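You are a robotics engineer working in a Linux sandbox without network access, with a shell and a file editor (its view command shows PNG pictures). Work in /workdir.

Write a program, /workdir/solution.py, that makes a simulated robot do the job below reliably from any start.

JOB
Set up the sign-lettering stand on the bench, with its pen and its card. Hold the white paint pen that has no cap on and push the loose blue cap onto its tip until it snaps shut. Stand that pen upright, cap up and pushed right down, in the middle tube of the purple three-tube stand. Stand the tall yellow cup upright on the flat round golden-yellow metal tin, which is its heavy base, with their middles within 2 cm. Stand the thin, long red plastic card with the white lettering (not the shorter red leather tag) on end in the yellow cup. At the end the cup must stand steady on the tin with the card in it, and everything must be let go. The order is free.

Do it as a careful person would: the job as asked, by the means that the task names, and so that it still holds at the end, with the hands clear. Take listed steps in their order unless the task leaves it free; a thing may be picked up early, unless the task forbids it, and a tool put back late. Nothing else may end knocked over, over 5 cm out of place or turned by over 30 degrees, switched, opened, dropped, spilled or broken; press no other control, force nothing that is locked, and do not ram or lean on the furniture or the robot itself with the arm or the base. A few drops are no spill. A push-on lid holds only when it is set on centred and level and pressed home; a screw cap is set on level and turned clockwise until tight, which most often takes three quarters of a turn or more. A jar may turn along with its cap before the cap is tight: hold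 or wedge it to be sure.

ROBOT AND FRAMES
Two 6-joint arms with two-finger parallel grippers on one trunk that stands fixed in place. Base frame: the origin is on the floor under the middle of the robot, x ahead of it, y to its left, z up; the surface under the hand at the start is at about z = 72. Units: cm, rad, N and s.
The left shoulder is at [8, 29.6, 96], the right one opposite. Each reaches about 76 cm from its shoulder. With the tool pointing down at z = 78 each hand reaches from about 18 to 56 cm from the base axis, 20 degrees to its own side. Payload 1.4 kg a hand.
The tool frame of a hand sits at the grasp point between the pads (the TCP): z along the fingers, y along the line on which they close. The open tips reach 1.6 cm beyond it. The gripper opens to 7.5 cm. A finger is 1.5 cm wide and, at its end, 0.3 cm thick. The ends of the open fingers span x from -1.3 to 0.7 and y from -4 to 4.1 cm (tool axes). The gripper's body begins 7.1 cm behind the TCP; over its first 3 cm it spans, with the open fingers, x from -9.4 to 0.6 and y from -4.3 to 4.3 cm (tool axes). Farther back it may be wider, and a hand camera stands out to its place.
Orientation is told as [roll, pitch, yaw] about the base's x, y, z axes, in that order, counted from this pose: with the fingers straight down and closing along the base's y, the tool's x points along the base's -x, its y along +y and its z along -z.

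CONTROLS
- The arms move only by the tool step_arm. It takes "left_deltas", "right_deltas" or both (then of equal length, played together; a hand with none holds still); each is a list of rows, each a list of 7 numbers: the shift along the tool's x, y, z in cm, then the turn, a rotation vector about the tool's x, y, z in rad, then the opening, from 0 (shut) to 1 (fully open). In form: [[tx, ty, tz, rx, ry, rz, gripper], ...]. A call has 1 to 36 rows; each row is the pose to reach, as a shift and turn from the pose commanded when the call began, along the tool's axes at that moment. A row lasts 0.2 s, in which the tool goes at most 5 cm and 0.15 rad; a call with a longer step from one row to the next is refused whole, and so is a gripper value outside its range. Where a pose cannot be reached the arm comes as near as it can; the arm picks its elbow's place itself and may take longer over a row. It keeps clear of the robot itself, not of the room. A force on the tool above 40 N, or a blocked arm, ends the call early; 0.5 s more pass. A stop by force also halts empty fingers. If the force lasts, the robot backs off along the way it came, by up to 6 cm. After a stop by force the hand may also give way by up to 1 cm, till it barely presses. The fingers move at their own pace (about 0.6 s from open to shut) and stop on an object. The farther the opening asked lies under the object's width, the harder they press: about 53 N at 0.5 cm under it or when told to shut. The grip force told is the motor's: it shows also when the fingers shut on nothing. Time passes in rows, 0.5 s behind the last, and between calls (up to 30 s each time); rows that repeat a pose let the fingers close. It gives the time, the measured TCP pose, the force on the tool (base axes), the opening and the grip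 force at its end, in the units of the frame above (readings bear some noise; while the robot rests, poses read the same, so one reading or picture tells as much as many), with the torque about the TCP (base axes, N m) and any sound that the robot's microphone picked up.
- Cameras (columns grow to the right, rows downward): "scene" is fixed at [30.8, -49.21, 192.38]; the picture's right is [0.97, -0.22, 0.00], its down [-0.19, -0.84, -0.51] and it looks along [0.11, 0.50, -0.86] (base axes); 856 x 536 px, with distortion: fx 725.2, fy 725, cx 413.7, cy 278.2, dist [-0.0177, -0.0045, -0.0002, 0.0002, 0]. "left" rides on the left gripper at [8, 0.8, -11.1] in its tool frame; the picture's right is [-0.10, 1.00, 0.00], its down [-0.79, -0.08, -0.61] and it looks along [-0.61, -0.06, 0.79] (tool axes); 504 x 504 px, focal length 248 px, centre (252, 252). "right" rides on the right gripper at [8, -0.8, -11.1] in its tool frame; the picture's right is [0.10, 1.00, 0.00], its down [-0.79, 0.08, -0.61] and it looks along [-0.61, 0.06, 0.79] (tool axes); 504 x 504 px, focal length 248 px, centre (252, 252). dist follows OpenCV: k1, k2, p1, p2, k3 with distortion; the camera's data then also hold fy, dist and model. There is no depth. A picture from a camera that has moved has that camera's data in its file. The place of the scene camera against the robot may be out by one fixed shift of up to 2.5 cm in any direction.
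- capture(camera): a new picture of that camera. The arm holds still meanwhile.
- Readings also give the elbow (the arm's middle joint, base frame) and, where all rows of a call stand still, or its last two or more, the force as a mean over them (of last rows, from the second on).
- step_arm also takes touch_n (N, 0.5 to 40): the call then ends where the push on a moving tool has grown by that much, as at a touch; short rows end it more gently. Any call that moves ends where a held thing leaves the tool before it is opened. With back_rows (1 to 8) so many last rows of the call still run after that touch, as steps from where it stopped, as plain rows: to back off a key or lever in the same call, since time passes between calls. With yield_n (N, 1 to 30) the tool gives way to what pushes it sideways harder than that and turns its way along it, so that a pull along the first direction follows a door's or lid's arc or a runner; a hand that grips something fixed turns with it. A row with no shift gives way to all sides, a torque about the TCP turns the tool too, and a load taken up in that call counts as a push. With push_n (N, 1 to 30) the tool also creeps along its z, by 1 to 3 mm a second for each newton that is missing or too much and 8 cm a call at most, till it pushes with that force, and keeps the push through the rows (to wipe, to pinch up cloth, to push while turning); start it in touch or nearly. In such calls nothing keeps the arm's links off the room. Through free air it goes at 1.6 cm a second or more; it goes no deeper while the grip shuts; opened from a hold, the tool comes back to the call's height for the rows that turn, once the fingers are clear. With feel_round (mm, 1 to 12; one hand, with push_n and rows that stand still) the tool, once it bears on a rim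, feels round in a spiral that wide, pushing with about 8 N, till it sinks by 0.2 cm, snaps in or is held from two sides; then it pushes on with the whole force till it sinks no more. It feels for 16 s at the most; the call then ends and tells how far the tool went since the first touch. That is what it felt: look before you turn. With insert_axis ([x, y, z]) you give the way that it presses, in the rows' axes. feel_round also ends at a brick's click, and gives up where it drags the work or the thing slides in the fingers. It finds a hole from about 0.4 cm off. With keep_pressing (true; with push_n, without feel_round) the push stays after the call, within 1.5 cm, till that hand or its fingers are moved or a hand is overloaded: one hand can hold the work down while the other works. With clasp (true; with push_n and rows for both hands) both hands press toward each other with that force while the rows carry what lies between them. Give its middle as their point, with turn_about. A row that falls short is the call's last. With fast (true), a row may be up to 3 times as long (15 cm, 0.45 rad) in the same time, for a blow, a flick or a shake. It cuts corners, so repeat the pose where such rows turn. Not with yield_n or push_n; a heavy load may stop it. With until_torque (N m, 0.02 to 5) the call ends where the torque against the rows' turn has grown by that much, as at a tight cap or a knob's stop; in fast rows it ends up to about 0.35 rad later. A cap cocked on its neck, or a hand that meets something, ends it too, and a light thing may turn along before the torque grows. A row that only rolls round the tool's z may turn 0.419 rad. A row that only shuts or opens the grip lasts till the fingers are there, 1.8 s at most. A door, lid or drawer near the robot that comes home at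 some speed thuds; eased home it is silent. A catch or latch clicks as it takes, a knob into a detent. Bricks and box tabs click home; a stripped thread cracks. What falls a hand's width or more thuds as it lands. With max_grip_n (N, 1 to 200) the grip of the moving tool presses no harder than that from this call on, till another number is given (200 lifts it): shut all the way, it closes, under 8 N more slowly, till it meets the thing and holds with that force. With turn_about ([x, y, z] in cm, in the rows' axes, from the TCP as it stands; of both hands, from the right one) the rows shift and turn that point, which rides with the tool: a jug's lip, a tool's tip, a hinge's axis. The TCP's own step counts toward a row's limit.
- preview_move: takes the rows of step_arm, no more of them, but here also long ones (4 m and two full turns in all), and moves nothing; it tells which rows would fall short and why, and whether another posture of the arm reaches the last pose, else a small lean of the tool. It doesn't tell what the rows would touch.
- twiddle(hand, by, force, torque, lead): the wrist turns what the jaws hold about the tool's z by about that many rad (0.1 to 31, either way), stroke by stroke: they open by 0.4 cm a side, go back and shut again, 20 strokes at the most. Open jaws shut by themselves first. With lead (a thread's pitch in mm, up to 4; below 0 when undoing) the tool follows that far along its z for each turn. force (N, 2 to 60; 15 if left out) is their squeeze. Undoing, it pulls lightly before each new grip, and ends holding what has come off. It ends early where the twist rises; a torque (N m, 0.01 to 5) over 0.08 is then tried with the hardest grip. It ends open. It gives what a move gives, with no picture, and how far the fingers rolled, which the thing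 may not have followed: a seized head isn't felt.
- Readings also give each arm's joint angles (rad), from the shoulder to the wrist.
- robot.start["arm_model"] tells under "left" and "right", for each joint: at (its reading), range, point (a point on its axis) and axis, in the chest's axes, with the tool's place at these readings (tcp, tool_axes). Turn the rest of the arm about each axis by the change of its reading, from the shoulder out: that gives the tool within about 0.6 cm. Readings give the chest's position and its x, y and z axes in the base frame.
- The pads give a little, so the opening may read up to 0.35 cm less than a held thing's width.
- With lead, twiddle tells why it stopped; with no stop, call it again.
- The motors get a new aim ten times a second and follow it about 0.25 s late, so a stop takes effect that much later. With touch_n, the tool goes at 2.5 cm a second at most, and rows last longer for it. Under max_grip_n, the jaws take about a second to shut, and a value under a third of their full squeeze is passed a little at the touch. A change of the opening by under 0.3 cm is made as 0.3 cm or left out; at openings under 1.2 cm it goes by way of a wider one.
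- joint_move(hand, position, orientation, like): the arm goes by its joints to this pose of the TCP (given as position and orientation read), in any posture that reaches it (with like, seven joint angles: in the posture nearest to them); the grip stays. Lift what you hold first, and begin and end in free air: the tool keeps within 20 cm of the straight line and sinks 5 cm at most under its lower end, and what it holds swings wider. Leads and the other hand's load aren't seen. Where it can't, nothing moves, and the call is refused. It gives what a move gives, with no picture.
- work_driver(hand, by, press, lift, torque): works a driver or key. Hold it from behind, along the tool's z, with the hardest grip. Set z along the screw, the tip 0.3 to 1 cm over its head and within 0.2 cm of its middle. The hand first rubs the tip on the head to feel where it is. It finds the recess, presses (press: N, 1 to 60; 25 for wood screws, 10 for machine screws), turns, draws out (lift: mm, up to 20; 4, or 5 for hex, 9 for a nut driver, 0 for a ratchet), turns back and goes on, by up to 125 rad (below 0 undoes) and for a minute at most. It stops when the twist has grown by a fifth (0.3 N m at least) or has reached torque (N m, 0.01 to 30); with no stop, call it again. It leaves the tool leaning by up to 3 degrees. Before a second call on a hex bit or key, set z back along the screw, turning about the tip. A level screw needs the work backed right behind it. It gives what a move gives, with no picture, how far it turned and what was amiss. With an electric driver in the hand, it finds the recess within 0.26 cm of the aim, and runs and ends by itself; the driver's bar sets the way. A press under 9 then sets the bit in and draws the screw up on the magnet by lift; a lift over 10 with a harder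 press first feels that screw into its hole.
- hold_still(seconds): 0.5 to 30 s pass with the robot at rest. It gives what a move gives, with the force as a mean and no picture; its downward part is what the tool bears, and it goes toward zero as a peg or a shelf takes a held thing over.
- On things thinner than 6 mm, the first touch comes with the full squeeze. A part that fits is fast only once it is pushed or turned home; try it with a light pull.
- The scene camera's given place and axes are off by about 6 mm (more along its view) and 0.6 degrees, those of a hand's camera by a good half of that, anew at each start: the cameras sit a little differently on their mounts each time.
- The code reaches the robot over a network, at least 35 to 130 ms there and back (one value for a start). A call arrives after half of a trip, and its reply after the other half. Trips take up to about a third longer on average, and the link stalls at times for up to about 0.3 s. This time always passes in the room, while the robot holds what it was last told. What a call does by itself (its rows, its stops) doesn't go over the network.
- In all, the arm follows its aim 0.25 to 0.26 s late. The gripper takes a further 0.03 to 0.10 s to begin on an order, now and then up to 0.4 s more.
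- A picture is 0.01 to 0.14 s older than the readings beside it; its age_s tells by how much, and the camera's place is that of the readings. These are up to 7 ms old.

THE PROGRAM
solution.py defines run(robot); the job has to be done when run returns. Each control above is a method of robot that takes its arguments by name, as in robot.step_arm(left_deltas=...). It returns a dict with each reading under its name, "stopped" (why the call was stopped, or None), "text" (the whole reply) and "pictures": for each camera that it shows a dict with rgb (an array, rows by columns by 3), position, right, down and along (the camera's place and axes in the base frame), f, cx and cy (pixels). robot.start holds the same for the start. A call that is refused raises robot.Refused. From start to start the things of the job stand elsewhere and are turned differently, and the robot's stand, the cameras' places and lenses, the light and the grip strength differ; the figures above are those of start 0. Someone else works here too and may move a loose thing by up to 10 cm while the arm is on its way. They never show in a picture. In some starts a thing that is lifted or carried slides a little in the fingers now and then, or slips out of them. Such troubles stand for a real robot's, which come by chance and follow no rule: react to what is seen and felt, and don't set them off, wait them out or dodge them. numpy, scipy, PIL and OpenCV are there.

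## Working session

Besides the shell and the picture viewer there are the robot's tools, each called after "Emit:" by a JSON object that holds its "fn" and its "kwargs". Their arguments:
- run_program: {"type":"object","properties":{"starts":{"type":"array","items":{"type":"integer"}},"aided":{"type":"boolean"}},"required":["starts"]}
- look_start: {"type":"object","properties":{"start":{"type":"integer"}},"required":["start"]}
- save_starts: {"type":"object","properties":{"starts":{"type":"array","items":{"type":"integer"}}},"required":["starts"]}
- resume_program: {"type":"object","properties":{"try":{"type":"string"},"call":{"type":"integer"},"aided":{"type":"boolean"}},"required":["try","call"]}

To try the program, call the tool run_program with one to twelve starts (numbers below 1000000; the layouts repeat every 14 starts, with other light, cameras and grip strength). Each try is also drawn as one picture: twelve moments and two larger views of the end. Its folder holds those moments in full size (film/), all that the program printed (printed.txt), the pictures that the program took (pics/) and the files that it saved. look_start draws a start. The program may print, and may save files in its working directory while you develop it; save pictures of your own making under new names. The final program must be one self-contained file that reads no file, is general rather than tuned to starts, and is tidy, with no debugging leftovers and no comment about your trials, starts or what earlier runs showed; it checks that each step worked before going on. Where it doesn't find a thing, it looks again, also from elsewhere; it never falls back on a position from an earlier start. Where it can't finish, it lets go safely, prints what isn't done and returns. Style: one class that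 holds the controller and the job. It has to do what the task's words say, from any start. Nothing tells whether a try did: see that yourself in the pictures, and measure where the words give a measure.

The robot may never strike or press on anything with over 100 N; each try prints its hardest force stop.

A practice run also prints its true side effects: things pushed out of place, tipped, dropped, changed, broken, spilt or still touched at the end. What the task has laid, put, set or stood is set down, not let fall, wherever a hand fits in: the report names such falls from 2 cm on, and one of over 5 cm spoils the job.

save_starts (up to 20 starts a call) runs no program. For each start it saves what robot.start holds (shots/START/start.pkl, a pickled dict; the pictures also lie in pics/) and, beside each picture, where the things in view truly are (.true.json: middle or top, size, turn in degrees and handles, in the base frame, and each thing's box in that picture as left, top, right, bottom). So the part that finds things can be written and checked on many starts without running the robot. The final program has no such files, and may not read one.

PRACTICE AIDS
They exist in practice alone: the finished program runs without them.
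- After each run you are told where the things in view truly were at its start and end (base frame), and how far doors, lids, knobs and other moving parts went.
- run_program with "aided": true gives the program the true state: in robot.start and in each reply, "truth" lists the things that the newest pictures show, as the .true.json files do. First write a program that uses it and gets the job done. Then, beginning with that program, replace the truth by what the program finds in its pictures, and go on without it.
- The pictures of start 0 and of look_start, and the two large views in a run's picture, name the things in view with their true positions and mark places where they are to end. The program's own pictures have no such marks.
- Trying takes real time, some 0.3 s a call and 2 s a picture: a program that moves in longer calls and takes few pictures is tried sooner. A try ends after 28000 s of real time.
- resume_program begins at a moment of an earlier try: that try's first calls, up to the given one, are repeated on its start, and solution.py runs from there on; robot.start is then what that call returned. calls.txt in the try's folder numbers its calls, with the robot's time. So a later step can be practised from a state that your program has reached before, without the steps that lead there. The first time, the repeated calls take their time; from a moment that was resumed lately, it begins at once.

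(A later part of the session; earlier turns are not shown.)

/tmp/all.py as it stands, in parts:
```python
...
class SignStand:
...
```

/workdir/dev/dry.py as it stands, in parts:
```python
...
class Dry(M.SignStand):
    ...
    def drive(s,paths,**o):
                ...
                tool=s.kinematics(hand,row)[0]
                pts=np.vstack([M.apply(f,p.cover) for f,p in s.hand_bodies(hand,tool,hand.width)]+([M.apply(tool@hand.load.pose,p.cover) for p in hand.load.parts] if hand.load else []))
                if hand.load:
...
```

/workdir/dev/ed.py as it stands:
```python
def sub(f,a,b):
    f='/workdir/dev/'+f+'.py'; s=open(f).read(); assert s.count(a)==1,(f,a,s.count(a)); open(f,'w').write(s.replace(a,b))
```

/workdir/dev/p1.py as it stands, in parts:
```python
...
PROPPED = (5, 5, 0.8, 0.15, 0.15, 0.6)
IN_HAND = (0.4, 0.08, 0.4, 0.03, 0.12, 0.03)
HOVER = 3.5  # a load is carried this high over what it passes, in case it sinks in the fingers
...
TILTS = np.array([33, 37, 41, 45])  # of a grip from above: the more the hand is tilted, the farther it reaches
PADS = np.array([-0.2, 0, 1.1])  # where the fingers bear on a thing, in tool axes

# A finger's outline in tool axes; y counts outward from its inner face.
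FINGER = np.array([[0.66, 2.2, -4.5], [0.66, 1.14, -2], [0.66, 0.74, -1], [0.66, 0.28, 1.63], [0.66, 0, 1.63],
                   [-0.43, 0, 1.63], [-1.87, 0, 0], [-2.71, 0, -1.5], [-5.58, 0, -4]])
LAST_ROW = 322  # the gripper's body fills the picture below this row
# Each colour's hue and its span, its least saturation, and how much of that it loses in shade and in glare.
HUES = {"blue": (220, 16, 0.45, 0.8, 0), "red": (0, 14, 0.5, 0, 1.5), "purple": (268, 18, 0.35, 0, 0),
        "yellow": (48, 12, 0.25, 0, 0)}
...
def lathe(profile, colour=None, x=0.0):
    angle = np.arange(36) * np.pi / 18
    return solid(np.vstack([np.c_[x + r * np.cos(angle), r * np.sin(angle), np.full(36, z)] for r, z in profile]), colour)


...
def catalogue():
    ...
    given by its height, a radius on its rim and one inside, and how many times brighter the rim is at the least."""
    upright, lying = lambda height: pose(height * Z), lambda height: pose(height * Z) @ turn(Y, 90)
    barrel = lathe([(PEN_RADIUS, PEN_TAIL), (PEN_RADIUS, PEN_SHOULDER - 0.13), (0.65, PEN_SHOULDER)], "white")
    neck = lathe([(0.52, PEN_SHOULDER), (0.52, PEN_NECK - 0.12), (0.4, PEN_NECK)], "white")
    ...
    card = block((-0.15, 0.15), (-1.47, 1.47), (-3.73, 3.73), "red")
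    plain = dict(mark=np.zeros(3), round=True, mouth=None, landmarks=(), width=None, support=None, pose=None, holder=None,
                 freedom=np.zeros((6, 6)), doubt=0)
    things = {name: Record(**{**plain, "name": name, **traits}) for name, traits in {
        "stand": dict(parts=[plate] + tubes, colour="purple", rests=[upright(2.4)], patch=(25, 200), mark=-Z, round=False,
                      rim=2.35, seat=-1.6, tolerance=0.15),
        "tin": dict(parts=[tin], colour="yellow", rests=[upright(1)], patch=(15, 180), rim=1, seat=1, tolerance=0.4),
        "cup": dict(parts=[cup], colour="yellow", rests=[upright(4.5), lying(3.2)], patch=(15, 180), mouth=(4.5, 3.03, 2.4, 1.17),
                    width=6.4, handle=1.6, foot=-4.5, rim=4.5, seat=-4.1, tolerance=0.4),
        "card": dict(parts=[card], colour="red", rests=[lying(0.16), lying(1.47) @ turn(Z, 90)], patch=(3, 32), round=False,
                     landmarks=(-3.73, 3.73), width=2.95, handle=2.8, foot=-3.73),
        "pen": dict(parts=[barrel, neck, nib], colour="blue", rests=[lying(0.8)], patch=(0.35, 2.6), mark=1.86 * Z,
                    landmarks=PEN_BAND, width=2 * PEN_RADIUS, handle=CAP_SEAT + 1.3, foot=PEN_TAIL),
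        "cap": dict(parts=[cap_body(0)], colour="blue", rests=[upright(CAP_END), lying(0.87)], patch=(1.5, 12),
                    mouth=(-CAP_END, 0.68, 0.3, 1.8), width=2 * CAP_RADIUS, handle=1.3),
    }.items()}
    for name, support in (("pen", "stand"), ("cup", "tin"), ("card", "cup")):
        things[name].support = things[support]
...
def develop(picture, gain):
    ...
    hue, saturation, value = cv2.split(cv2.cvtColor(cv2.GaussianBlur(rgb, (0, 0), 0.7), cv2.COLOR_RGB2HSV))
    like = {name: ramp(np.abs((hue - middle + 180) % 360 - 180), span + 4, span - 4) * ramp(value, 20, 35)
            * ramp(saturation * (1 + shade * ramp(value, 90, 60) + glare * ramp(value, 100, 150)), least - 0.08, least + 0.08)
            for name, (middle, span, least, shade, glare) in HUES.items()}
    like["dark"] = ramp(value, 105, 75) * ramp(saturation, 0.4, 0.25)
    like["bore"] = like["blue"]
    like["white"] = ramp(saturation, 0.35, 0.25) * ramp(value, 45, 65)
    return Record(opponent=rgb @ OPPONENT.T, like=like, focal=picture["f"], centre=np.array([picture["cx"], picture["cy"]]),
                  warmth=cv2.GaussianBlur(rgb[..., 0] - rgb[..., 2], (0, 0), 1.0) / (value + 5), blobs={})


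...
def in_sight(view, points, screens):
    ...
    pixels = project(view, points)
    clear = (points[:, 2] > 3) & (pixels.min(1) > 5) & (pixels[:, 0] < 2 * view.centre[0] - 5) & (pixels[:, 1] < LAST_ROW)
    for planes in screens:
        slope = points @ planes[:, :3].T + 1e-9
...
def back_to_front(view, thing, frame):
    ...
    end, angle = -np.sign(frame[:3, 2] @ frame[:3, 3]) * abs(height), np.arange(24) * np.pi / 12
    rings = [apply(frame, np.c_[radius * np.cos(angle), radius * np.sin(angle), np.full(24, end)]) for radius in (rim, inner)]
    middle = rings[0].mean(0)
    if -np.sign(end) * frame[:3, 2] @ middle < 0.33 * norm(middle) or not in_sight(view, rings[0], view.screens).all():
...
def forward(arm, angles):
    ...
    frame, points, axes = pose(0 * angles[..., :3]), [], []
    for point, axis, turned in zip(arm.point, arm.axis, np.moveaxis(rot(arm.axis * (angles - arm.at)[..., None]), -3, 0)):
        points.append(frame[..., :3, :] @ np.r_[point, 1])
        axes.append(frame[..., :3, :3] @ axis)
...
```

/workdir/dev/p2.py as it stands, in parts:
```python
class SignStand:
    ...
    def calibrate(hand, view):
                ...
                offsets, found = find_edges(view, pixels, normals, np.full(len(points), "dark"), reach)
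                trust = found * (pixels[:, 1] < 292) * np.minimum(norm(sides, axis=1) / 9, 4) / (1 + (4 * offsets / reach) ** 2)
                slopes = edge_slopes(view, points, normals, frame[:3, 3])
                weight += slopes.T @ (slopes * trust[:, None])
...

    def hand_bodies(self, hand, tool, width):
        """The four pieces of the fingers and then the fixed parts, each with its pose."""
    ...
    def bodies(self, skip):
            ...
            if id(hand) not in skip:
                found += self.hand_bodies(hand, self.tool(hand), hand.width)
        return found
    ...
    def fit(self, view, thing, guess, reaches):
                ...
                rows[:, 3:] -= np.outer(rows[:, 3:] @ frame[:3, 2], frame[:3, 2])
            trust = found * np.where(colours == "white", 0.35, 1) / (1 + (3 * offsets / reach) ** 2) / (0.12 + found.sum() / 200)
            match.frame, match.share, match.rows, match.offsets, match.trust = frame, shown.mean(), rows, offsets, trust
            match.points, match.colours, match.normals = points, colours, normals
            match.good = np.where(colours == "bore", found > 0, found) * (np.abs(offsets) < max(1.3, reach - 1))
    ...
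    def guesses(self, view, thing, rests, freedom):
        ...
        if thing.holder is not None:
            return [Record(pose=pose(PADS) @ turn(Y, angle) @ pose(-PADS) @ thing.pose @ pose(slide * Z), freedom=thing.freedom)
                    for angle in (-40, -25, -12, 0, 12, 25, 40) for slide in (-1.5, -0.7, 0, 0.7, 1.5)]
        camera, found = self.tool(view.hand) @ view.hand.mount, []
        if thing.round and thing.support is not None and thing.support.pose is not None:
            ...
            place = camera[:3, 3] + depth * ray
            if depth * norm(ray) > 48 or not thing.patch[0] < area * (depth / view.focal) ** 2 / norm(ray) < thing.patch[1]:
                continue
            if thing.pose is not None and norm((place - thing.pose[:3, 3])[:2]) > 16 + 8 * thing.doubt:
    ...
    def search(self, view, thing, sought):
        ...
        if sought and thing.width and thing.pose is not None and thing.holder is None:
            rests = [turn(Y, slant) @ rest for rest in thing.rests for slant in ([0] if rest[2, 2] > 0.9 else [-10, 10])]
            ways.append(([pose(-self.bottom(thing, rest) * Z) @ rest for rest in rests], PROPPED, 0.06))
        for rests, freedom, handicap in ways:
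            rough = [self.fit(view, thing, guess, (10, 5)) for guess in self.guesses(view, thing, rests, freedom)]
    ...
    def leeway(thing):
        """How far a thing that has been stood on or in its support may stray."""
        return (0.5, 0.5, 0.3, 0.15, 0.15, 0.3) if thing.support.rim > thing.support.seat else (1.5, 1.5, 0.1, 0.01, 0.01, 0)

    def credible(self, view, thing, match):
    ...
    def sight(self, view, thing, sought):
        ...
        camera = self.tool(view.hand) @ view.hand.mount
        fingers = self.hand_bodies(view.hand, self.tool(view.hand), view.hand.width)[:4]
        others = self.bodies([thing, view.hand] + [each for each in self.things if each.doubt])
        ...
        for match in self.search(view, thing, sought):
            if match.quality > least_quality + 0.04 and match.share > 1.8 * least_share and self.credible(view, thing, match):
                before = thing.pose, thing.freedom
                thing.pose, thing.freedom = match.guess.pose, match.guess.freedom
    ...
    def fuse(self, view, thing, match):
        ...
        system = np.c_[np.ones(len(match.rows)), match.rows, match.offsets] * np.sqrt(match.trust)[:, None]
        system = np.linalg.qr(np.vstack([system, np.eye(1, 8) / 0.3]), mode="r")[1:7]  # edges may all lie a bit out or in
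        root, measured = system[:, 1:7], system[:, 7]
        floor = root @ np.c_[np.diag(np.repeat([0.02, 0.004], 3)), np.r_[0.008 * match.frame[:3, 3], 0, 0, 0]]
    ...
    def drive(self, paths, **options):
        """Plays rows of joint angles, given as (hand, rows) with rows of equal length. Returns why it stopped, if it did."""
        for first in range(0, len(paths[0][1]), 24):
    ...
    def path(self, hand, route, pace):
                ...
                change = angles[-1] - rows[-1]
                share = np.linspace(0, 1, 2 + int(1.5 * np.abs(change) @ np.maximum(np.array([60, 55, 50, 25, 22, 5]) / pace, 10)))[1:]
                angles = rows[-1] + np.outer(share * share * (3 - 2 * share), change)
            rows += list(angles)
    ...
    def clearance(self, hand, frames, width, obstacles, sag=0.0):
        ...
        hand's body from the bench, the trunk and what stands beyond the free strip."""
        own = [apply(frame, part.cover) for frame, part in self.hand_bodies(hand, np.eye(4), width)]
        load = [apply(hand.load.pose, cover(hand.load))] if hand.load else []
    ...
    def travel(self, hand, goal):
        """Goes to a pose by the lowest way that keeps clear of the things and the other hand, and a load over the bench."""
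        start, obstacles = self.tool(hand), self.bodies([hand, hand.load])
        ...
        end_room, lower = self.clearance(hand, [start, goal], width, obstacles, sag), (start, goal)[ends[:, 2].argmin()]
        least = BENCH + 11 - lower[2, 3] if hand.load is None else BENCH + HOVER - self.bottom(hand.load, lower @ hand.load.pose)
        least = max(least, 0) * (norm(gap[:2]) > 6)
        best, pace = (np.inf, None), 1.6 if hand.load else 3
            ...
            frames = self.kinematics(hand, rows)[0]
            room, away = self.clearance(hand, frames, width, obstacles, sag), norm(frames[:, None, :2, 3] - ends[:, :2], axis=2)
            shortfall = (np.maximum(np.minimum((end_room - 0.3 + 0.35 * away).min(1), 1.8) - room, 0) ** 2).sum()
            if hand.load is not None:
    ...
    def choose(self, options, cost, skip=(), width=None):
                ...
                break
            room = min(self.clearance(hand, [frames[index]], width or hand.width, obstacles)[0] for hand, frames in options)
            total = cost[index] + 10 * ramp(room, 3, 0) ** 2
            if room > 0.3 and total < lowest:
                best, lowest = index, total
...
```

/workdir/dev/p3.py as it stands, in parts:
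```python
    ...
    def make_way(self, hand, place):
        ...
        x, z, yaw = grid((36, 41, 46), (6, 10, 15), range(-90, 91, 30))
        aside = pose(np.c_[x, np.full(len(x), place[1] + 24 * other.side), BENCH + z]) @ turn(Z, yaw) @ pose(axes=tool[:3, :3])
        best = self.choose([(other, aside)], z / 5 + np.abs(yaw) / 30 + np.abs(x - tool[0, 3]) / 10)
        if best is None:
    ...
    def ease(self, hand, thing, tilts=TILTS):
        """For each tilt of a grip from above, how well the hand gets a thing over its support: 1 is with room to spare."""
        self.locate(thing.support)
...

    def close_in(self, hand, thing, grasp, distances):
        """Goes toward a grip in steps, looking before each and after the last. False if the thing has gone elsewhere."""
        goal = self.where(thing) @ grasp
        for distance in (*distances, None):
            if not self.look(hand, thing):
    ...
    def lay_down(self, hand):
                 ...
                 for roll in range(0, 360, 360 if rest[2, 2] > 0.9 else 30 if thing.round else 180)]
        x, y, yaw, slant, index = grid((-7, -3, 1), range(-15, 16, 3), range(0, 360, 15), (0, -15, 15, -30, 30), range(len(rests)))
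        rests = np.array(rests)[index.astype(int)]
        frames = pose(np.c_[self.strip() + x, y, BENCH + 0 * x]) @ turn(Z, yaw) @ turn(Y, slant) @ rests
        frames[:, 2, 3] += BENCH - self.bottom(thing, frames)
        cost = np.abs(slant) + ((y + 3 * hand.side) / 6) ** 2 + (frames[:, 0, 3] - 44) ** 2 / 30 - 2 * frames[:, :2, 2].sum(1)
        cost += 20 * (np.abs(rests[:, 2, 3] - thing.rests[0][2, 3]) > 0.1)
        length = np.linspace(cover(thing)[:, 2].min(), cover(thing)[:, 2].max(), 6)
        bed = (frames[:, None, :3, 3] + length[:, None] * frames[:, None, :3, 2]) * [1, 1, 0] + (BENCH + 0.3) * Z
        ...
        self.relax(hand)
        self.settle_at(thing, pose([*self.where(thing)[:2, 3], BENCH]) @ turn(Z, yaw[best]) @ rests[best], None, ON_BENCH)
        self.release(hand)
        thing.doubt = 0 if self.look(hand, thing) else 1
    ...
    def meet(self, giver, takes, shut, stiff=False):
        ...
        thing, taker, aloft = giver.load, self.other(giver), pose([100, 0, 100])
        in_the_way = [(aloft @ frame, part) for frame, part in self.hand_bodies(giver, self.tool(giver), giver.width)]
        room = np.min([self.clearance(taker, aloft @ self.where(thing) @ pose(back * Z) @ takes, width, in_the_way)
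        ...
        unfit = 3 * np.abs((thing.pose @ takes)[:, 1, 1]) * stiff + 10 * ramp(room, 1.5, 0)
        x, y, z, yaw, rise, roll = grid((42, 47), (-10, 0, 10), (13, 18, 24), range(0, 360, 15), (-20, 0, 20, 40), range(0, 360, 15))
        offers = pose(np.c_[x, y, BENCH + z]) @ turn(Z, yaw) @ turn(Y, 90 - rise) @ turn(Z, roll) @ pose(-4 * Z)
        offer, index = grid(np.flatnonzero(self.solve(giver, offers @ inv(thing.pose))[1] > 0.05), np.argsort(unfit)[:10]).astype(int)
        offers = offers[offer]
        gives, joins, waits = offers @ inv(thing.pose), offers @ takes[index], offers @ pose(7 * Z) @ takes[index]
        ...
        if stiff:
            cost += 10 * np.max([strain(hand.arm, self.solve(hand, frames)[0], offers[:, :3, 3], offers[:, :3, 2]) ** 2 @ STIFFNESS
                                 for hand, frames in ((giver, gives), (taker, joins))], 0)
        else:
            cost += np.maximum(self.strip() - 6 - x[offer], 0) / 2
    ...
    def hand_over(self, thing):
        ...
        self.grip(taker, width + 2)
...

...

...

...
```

```bash
cd /workdir; cat > /tmp/tidy.py <<'E'
import sys; sys.path.insert(0,'/workdir/dev')
from ed import sub
import re
# ---- p1
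sub('p1','''    return solid(np.vstack([np.c_[x + r * np.cos(angle), r * np.sin(angle), np.full(36, z)] for r, z in profile]), colour)
''','''    rings = [np.c_[x + radius * np.cos(angle), radius * np.sin(angle), np.full(36, z)] for radius, z in profile]
    return solid(np.vstack(rings), colour)
''')
s=open('/workdir/dev/p1.py').read()
a=s.index('    plain = dict(mark'); b=s.index('    for name, support in (("pen"')
s=s[:a]+'''    plain = dict(mark=np.zeros(3), round=True, mouth=None, landmarks=(), width=None, support=None, pose=None,
                 holder=None, freedom=np.zeros((6, 6)), doubt=0)
    things = {name: Record(**{**plain, "name": name, **traits}) for name, traits in {
        "stand": dict(parts=[plate] + tubes, colour="purple", rests=[upright(2.4)], patch=(25, 200), mark=-Z,
                      round=False, rim=2.35, seat=-1.6, tolerance=0.15),
        "tin": dict(parts=[tin], colour="yellow", rests=[upright(1)], patch=(15, 180), rim=1, seat=1, tolerance=0.4),
        "cup": dict(parts=[cup], colour="yellow", rests=[upright(4.5), lying(3.2)], patch=(15, 180),
                    mouth=(4.5, 3.03, 2.4, 1.17), width=6.4, handle=1.6, foot=-4.5, rim=4.5, seat=-4.1, tolerance=0.4),
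        "card": dict(parts=[card], colour="red", rests=[lying(0.16), lying(1.47) @ turn(Z, 90)], patch=(3, 32),
                     round=False, landmarks=(-3.73, 3.73), width=2.95, handle=2.8, foot=-3.73),
        "pen": dict(parts=[barrel, neck, nib], colour="blue", rests=[lying(0.8)], patch=(0.35, 2.6), mark=1.86 * Z,
                    landmarks=PEN_BAND, width=2 * PEN_RADIUS, handle=CAP_SEAT + 1.3, foot=PEN_TAIL),
        "cap": dict(parts=[cap_body(0)], colour="blue", rests=[upright(CAP_END), lying(0.87)], patch=(1.5, 12),
                    mouth=(-CAP_END, 0.68, 0.3, 1.8), width=2 * CAP_RADIUS, handle=1.3),
    }.items()}
'''+s[b:]
open('/workdir/dev/p1.py','w').write(s)
sub('p1','''    upright, lying = lambda height: pose(height * Z), lambda height: pose(height * Z) @ turn(Y, 90)
''','''    def upright(height):
        return pose(height * Z)

    def lying(height):
        return pose(height * Z) @ turn(Y, 90)

''')
sub('p1','''    like = {name: ramp(np.abs((hue - middle + 180) % 360 - 180), span + 4, span - 4) * ramp(value, 20, 35)
            * ramp(saturation * (1 + shade * ramp(value, 90, 60) + glare * ramp(value, 100, 150)), least - 0.08, least + 0.08)
            for name, (middle, span, least, shade, glare) in HUES.items()}
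''','''    like = {}
    for name, (middle, span, least, shade, glare) in HUES.items():
        right_hue = ramp(np.abs((hue - middle + 180) % 360 - 180), span + 4, span - 4)
        restored = saturation * (1 + shade * ramp(value, 90, 60) + glare * ramp(value, 100, 150))
        like[name] = right_hue * ramp(value, 20, 35) * ramp(restored, least - 0.08, least + 0.08)
''')
sub('p1','''    return Record(opponent=rgb @ OPPONENT.T, like=like, focal=picture["f"], centre=np.array([picture["cx"], picture["cy"]]),
                  warmth=cv2.GaussianBlur(rgb[..., 0] - rgb[..., 2], (0, 0), 1.0) / (value + 5), blobs={})
''','''    warmth = cv2.GaussianBlur(rgb[..., 0] - rgb[..., 2], (0, 0), 1.0) / (value + 5)
    return Record(opponent=rgb @ OPPONENT.T, like=like, warmth=warmth, blobs={}, focal=picture["f"],
                  centre=np.array([picture["cx"], picture["cy"]]))
''')
sub('p1','''    clear = (points[:, 2] > 3) & (pixels.min(1) > 5) & (pixels[:, 0] < 2 * view.centre[0] - 5) & (pixels[:, 1] < LAST_ROW)
''','''    clear = (points[:, 2] > 3) & ((pixels > 5) & (pixels < [2 * view.centre[0] - 5, LAST_ROW])).all(1)
''')
sub('p1','''    rings = [apply(frame, np.c_[radius * np.cos(angle), radius * np.sin(angle), np.full(24, end)]) for radius in (rim, inner)]
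''','''    circle = np.c_[np.cos(angle), np.sin(angle), np.zeros(24)]
    rings = [apply(frame, radius * circle + end * Z) for radius in (rim, inner)]
''')
sub('p1','''    for point, axis, turned in zip(arm.point, arm.axis, np.moveaxis(rot(arm.axis * (angles - arm.at)[..., None]), -3, 0)):
''','''    turns = np.moveaxis(rot(arm.axis * (angles - arm.at)[..., None]), -3, 0)
    for point, axis, turned in zip(arm.point, arm.axis, turns):
''')
sub('p1','''PADS = np.array([-0.2, 0, 1.1])  # where the fingers bear on a thing, in tool axes
''','''PADS = np.array([-0.2, 0, 1.1])  # where the fingers bear on a thing, in tool axes
JOINT_TRAVEL = np.array([60, 55, 50, 25, 22, 5])  # how far each joint may carry the tool, in cm per rad
MOST_ATTEMPTS = 14  # at all the steps of the job together
''')
sub('p1','''FINGER = np.array''','''FINGER = np.array''')
sub('p1','''LAST_ROW = 322  # the gripper's body fills the picture below this row
''','''LAST_ROW = 322  # the gripper's body fills the picture below this row
LAST_FINGER_ROW = 292  # the fingers' outline is plain down to this row
''')
# ---- p2
sub('p2','''                trust = found * (pixels[:, 1] < 292) * np.minimum(norm(sides, axis=1) / 9, 4) / (1 + (4 * offsets / reach) ** 2)
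''','''                trust = found * (pixels[:, 1] < LAST_FINGER_ROW) * np.minimum(norm(sides, axis=1) / 9, 4)
                trust /= 1 + (4 * offsets / reach) ** 2
''')
sub('p2','''            trust = found * np.where(colours == "white", 0.35, 1) / (1 + (3 * offsets / reach) ** 2) / (0.12 + found.sum() / 200)
''','''            trust = found * np.where(colours == "white", 0.35, 1) / (1 + (3 * offsets / reach) ** 2)
            trust /= 0.12 + found.sum() / 200
''')
sub('p2','''            return [Record(pose=pose(PADS) @ turn(Y, angle) @ pose(-PADS) @ thing.pose @ pose(slide * Z), freedom=thing.freedom)
                    for angle in (-40, -25, -12, 0, 12, 25, 40) for slide in (-1.5, -0.7, 0, 0.7, 1.5)]
''','''            swung = pose(PADS) @ turn(Y, [-40, -25, -12, 0, 12, 25, 40]) @ pose(-PADS) @ thing.pose
            return [Record(pose=frame @ pose(slide * Z), freedom=thing.freedom)
                    for frame, slide in product(swung, (-1.5, -0.7, 0, 0.7, 1.5))]
''')
sub('p2','''            if depth * norm(ray) > 48 or not thing.patch[0] < area * (depth / view.focal) ** 2 / norm(ray) < thing.patch[1]:
''','''            patch = area * (depth / view.focal) ** 2 / norm(ray)
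            if depth * norm(ray) > 48 or not thing.patch[0] < patch < thing.patch[1]:
''')
sub('p2','''            rests = [turn(Y, slant) @ rest for rest in thing.rests for slant in ([0] if rest[2, 2] > 0.9 else [-10, 10])]
''','''            rests = [turn(Y, slant) @ rest for rest in thing.rests
                     for slant in ([0] if rest[2, 2] > 0.9 else [-10, 10])]
''')
sub('p2','''        return (0.5, 0.5, 0.3, 0.15, 0.15, 0.3) if thing.support.rim > thing.support.seat else (1.5, 1.5, 0.1, 0.01, 0.01, 0)
''','''        return IN_SUPPORT if thing.support.rim > thing.support.seat else ON_SUPPORT
''')
sub('p1','''IN_HAND = (''','''ON_SUPPORT = (1.5, 1.5, 0.1, 0.01, 0.01, 0)
IN_SUPPORT = (0.5, 0.5, 0.3, 0.15, 0.15, 0.3)
IN_HAND = (''')
sub('p2','''            if match.quality > least_quality + 0.04 and match.share > 1.8 * least_share and self.credible(view, thing, match):
''','''            plain = match.quality > least_quality + 0.04 and match.share > 1.8 * least_share
            if plain and self.credible(view, thing, match):
''')
sub('p2','''        system = np.linalg.qr(np.vstack([system, np.eye(1, 8) / 0.3]), mode="r")[1:7]  # edges may all lie a bit out or in
''','''        system = np.vstack([system, np.eye(1, 8) / 0.3])  # the edges may all lie a bit out or in
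        system = np.linalg.qr(system, mode="r")[1:7]
''')
sub('p2','''"""Plays rows of joint angles, given as (hand, rows) with rows of equal length. Returns why it stopped, if it did."""''',
 '''"""Plays rows of joint angles, given as (hand, rows) of equal length. Returns why it stopped, if it did."""''')
sub('p2','''                share = np.linspace(0, 1, 2 + int(1.5 * np.abs(change) @ np.maximum(np.array([60, 55, 50, 25, 22, 5]) / pace, 10)))[1:]
''','''                count = 1 + int(1.5 * np.abs(change) @ np.maximum(JOINT_TRAVEL / pace, 10))
                share = np.linspace(0, 1, count + 1)[1:]
''')
sub('p2','''"""Goes to a pose by the lowest way that keeps clear of the things and the other hand, and a load over the bench."""''',
 '''"""Goes to a pose by the lowest way that is clear of the things and the other hand. A load stays over the bench."""'''.replace('that is clear','clear'))
sub('p2','''        least = BENCH + 11 - lower[2, 3] if hand.load is None else BENCH + HOVER - self.bottom(hand.load, lower @ hand.load.pose)
''','''        if hand.load is None:
            least = BENCH + 11 - lower[2, 3]
        else:
            least = BENCH + HOVER - self.bottom(hand.load, lower @ hand.load.pose)
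''')
sub('p2','''            room, away = self.clearance(hand, frames, width, obstacles, sag), norm(frames[:, None, :2, 3] - ends[:, :2], axis=2)
''','''            room = self.clearance(hand, frames, width, obstacles, sag)
            away = norm(frames[:, None, :2, 3] - ends[:, :2], axis=2)
''')
sub('p2','''            room = min(self.clearance(hand, [frames[index]], width or hand.width, obstacles)[0] for hand, frames in options)
''','''            room = min(self.clearance(hand, [frames[index]], width or hand.width, obstacles)[0]
                       for hand, frames in options)
''')
sub('p2','def hand_bodies(self, hand, tool, width):','def hand_bodies(self, tool, width):')
sub('p2','self.hand_bodies(hand, self.tool(hand), hand.width)','self.hand_bodies(self.tool(hand), hand.width)')
sub('p2','self.hand_bodies(view.hand, self.tool(view.hand)','self.hand_bodies(self.tool(view.hand)')
sub('p2','self.hand_bodies(hand, np.eye(4), width)','self.hand_bodies(np.eye(4), width)')
sub('p3','self.hand_bodies(giver, self.tool(giver)','self.hand_bodies(self.tool(giver)')
sub('dry','s.hand_bodies(hand,tool','s.hand_bodies(tool')
# ---- p3
sub('p3','''        aside = pose(np.c_[x, np.full(len(x), place[1] + 24 * other.side), BENCH + z]) @ turn(Z, yaw) @ pose(axes=tool[:3, :3])
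''','''        y = np.full(len(x), place[1] + 24 * other.side)
        aside = pose(np.c_[x, y, BENCH + z]) @ turn(Z, yaw) @ pose(axes=tool[:3, :3])
''')
sub('p3','''"""For each tilt of a grip from above, how well the hand gets a thing over its support: 1 is with room to spare."""''',
 '''"""For each tilt of a grip from above, how well the hand gets a thing over its support: 1 is with ease."""''')
sub('p3','''    def close_in(self, hand, thing, grasp, distances):
        """Goes toward a grip in steps, looking before each and after the last. False if the thing has gone elsewhere."""''',
 '''    def close_in(self, hand, thing, grasp, stops):
        """Goes toward a grip in steps, looking before each and after the last. False if the thing has moved."""''')
sub('p3','for distance in (*distances, None):','for distance in (*stops, None):')
sub('p3','''        x, y, yaw, slant, index = grid((-7, -3, 1), range(-15, 16, 3), range(0, 360, 15), (0, -15, 15, -30, 30), range(len(rests)))
''','''        x, y, yaw, slant, index = grid((-7, -3, 1), range(-15, 16, 3), range(0, 360, 15), (0, -15, 15, -30, 30),
                                       range(len(rests)))
''')
sub('p3','''        cost = np.abs(slant) + ((y + 3 * hand.side) / 6) ** 2 + (frames[:, 0, 3] - 44) ** 2 / 30 - 2 * frames[:, :2, 2].sum(1)
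        cost += 20 * (np.abs(rests[:, 2, 3] - thing.rests[0][2, 3]) > 0.1)
''','''        cost = np.abs(slant) + ((y + 3 * hand.side) / 6) ** 2 + (frames[:, 0, 3] - 44) ** 2 / 30
        cost += 20 * (np.abs(rests[:, 2, 3] - thing.rests[0][2, 3]) > 0.1) - 2 * frames[:, :2, 2].sum(1)
''')
sub('p3','''        self.settle_at(thing, pose([*self.where(thing)[:2, 3], BENCH]) @ turn(Z, yaw[best]) @ rests[best], None, ON_BENCH)
''','''        spot = pose([*self.where(thing)[:2, 3], BENCH])
        self.settle_at(thing, spot @ turn(Z, yaw[best]) @ rests[best], None, ON_BENCH)
''')
sub('p3','''        x, y, z, yaw, rise, roll = grid((42, 47), (-10, 0, 10), (13, 18, 24), range(0, 360, 15), (-20, 0, 20, 40), range(0, 360, 15))
''','''        all_round = range(0, 360, 15)
        x, y, z, yaw, rise, roll = grid((42, 47), (-10, 0, 10), (13, 18, 24), all_round, (-20, 0, 20, 40), all_round)
''')
sub('p3','''        offer, index = grid(np.flatnonzero(self.solve(giver, offers @ inv(thing.pose))[1] > 0.05), np.argsort(unfit)[:10]).astype(int)
''','''        in_reach = np.flatnonzero(self.solve(giver, offers @ inv(thing.pose))[1] > 0.05)
        offer, index = grid(in_reach, np.argsort(unfit)[:10]).astype(int)
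''')
sub('p3','''            cost += 10 * np.max([strain(hand.arm, self.solve(hand, frames)[0], offers[:, :3, 3], offers[:, :3, 2]) ** 2 @ STIFFNESS
                                 for hand, frames in ((giver, gives), (taker, joins))], 0)
''','''            strains = [strain(hand.arm, self.solve(hand, frames)[0], offers[:, :3, 3], offers[:, :3, 2])
                       for hand, frames in ((giver, gives), (taker, joins))]
            cost += 10 * (np.square(strains) @ STIFFNESS).max(0)
''')
sub('p3','''        grasp = self.meet(giver, hand_pose(thing.handle * Z, yaws, tilt) @ pose((0.3 if thing.round else -0.3) * X), width)
''','''        takes = hand_pose(thing.handle * Z, yaws, tilt) @ pose((0.3 if thing.round else -0.3) * X)
        grasp = self.meet(giver, takes, width)
''')
sub('p3','''        self.bear([(self.solve(self.left, self.cap_pose((PEN_NECK - depth) * Z - 0.18 * slant * side, slant * lean))[0][0],
                    self.right.angles, draw * side - 2.7 * Z)
                   for depth, slant, draw in ((0.05, 1, 0), (0.15, 1, 2.5), (0.55, 0, 2), (1.05, 0, 0))])
''','''        stages = []
        for depth, slant, draw in ((0.05, 1, 0), (0.15, 1, 2.5), (0.55, 0, 2), (1.05, 0, 0)):
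            frame = self.cap_pose((PEN_NECK - depth) * Z - 0.18 * slant * side, slant * lean)
            stages.append((self.solve(self.left, frame)[0][0], self.right.angles, draw * side - 2.7 * Z))
        self.bear(stages)
''')
sub('p3','for _ in range(14):','for _ in range(MOST_ATTEMPTS):')
sub('p3','norm(gap[:2]) < 1.2 and','norm(gap[:2]) < 1.5 and')
sub('p3','''    def stand_cup(self):
''','''    def stand_cup(self):
        if self.card_in:
            self.card_in, self.card.doubt = False, 1
''')
E
python3 /tmp/tidy.py && awk 'length>120{print FILENAME":"FNR": "$0}' dev/p[123].py; grep -n hand_bodies dev/*.py | grep -v '^dev/p[123]' | cut -c1-80
export OMP_NUM_THREADS=1 OPENBLAS_NUM_THREADS=1; python3 dev/dry.py 'range(14)' | sed 's/cpu[0-9]*//' > /tmp/dry_after.txt; diff /tmp/dry_before.txt /tmp/dry_after.txt && echo same; cat dev/reg.py
```

```text
dev/dry.py:63:                pts=np.vstack([M.apply(f,p.cover) for f,p in s.han
same
"replay all saved looks of runs: lists wanted things not seen / large errors"
import sys,glob,io;sys.path.insert(0,'/workdir/dev')
import rp
from rp import *
cv2.imwrite=lambda *a:None
def one(f):
    run,k=f.split('/')[-3],int(f.split('/')[-1][:-4]); d,S=offline(run,k); d.f=io.StringIO()
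    old={t.name:(None if t.pose is None else d.where(t)[:3,3].copy(),t.doubt) for t in d.things}
    W=[getattr(d,n) for n in S['wanted']]; ok=d.study(getattr(d,S['hand']),S['picture'],W); out=[]
    for t in d.things:
        seen=d.fused.get(t.name,(0,False))[1]; T=S['truth'].get(NAMES[t.name]); q=d.best.get(t.name,(None,0))[1]
        if t.name in S['wanted'] and not seen: out.append(f'{t.name} UNSEEN q{q:.2f}'+(f' s{d.best[t.name][0].share:.2f}' if q else ''))
        elif t.name in S['wanted'] and q<(0.62 if t.holder else 0.74): out.append(f'{t.name} weak q{q:.2f}')
        if t.doubt>old[t.name][1]: out.append(f'{t.name} DOUBT')
        if seen and T and 'centre' in T:
            e=np.linalg.norm(d.where(t)[:3,3]-T['centre']); e0=9 if old[t.name][0] is None else np.linalg.norm(old[t.name][0]-T['centre'])
            if e>e0+0.4 or e>1.8: out.append(f'{t.name} ERR {e0:.1f}->{e:.1f} q{q:.2f}')
    return f'{run} {k} {S["hand"][0]} '+'; '.join(out) if out else None
if __name__=='__main__':
    from multiprocessing import Pool
    lim=int(os.environ.get('LIM',9999))
    fs=[f for a in sys.argv[1:] for r in sorted(glob.glob(f'/workdir/runs/{a}*')) for f in sorted(glob.glob(r+'/st/*.pkl'),key=lambda f:int(f.split('/')[-1][:-4])) if int(f.split('/')[-1][:-4])<lim]
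    with Pool(2) as P:
        for r in P.imap(one,fs):
            if r: print(r)
    print(len(fs),'looks')
```

```bash
cd /workdir; export OMP_NUM_THREADS=1 OPENBLAS_NUM_THREADS=1; ls runs | tail -12; (time python3 dev/reg.py 022) 2>&1 | tail -30; cat dev/p1.py dev/p2.py dev/p3.py > solution.py; mkdir -p bak/v24; cp dev/p[123].py bak/v24/; cp solution.py bak/sol_024.py; python3 -c "import ast;ast.parse(open('solution.py').read())"; grep -n -B3 -A2 '^class SignStand\|--- finding things' solution.py
```

```text
022_start2008
022_start2009
022_start2010
022_start2011
023_start3000
023_start3001
023_start3002
023_start3003
023_start3004
023_start3005
023_start3006
023_start3007
022_start2009 255 r pen UNSEEN q0.78 s0.26
022_start2009 257 r pen UNSEEN q0.84 s0.66
022_start2009 260 r pen UNSEEN q0.77 s0.80
022_start2009 262 r pen UNSEEN q0.85 s0.20
022_start2009 265 r pen UNSEEN q0.67 s0.71
022_start2009 268 r pen UNSEEN q0.66 s0.94
022_start2009 270 r pen UNSEEN q0.78 s0.83
022_start2009 280 r pen UNSEEN q0.70 s0.82; pen DOUBT
022_start2009 289 r pen UNSEEN q0.74 s0.80; pen DOUBT
022_start2009 291 r pen UNSEEN q0.89 s0.70
022_start2009 294 r pen UNSEEN q0.76 s0.82
022_start2009 296 r pen UNSEEN q0.88 s0.22
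022_start2009 299 r pen UNSEEN q0.76 s0.78
022_start2009 301 r pen UNSEEN q0.87 s0.21
022_start2009 305 r pen UNSEEN q0.98 s0.20
022_start2009 308 r pen UNSEEN q0.69 s0.17
022_start2009 310 r pen UNSEEN q0.82 s0.22
022_start2009 313 r pen UNSEEN q0.78 s0.19
022_start2009 315 r pen UNSEEN q0.96 s0.20
022_start2009 318 r pen UNSEEN q0.79 s0.35
022_start2009 320 r pen UNSEEN q0.87 s0.40
022_start2009 323 r pen UNSEEN q0.85 s0.22
022_start2009 325 r pen UNSEEN q0.79 s0.25
022_start2011 103 l cap UNSEEN q0.00
022_start2011 122 l pen weak q0.73
799 looks

real	1m55.690s
user	3m45.000s
sys	0m2.438s
396-    return angles, 2 * (0.96 - cosine)
397-
398-
399:class SignStand:
400-    """The controller of both arms and the job. A step that goes wrong raises RuntimeError and is begun again."""
401-
--
910-        count = 2 + int(max(np.abs(hand.aim - hand.angles).sum() for hand in hands) / 0.05)
911-        self.drive([(hand, np.linspace(hand.aim, hand.angles, count + 1)[1:]) for hand in hands])
912-
913:    # ---------------------------------------------------------------- finding things
914-
915-    def make_way(self, hand, place):
```

```bash
cd /workdir; export OMP_NUM_THREADS=1 OPENBLAS_NUM_THREADS=1; python3 dev/reg.py 022_start2009 022_start2011 > /tmp/r_new.txt 2>&1; cp bak/v23/p[123].py dev/; python3 dev/reg.py 022_start2009 022_start2011 > /tmp/r_old.txt 2>&1; cp bak/v24/p[123].py dev/; diff /tmp/r_old.txt /tmp/r_new.txt && echo same; cat dev/p[123].py | cmp - solution.py && echo built
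```

```text
same
built
```

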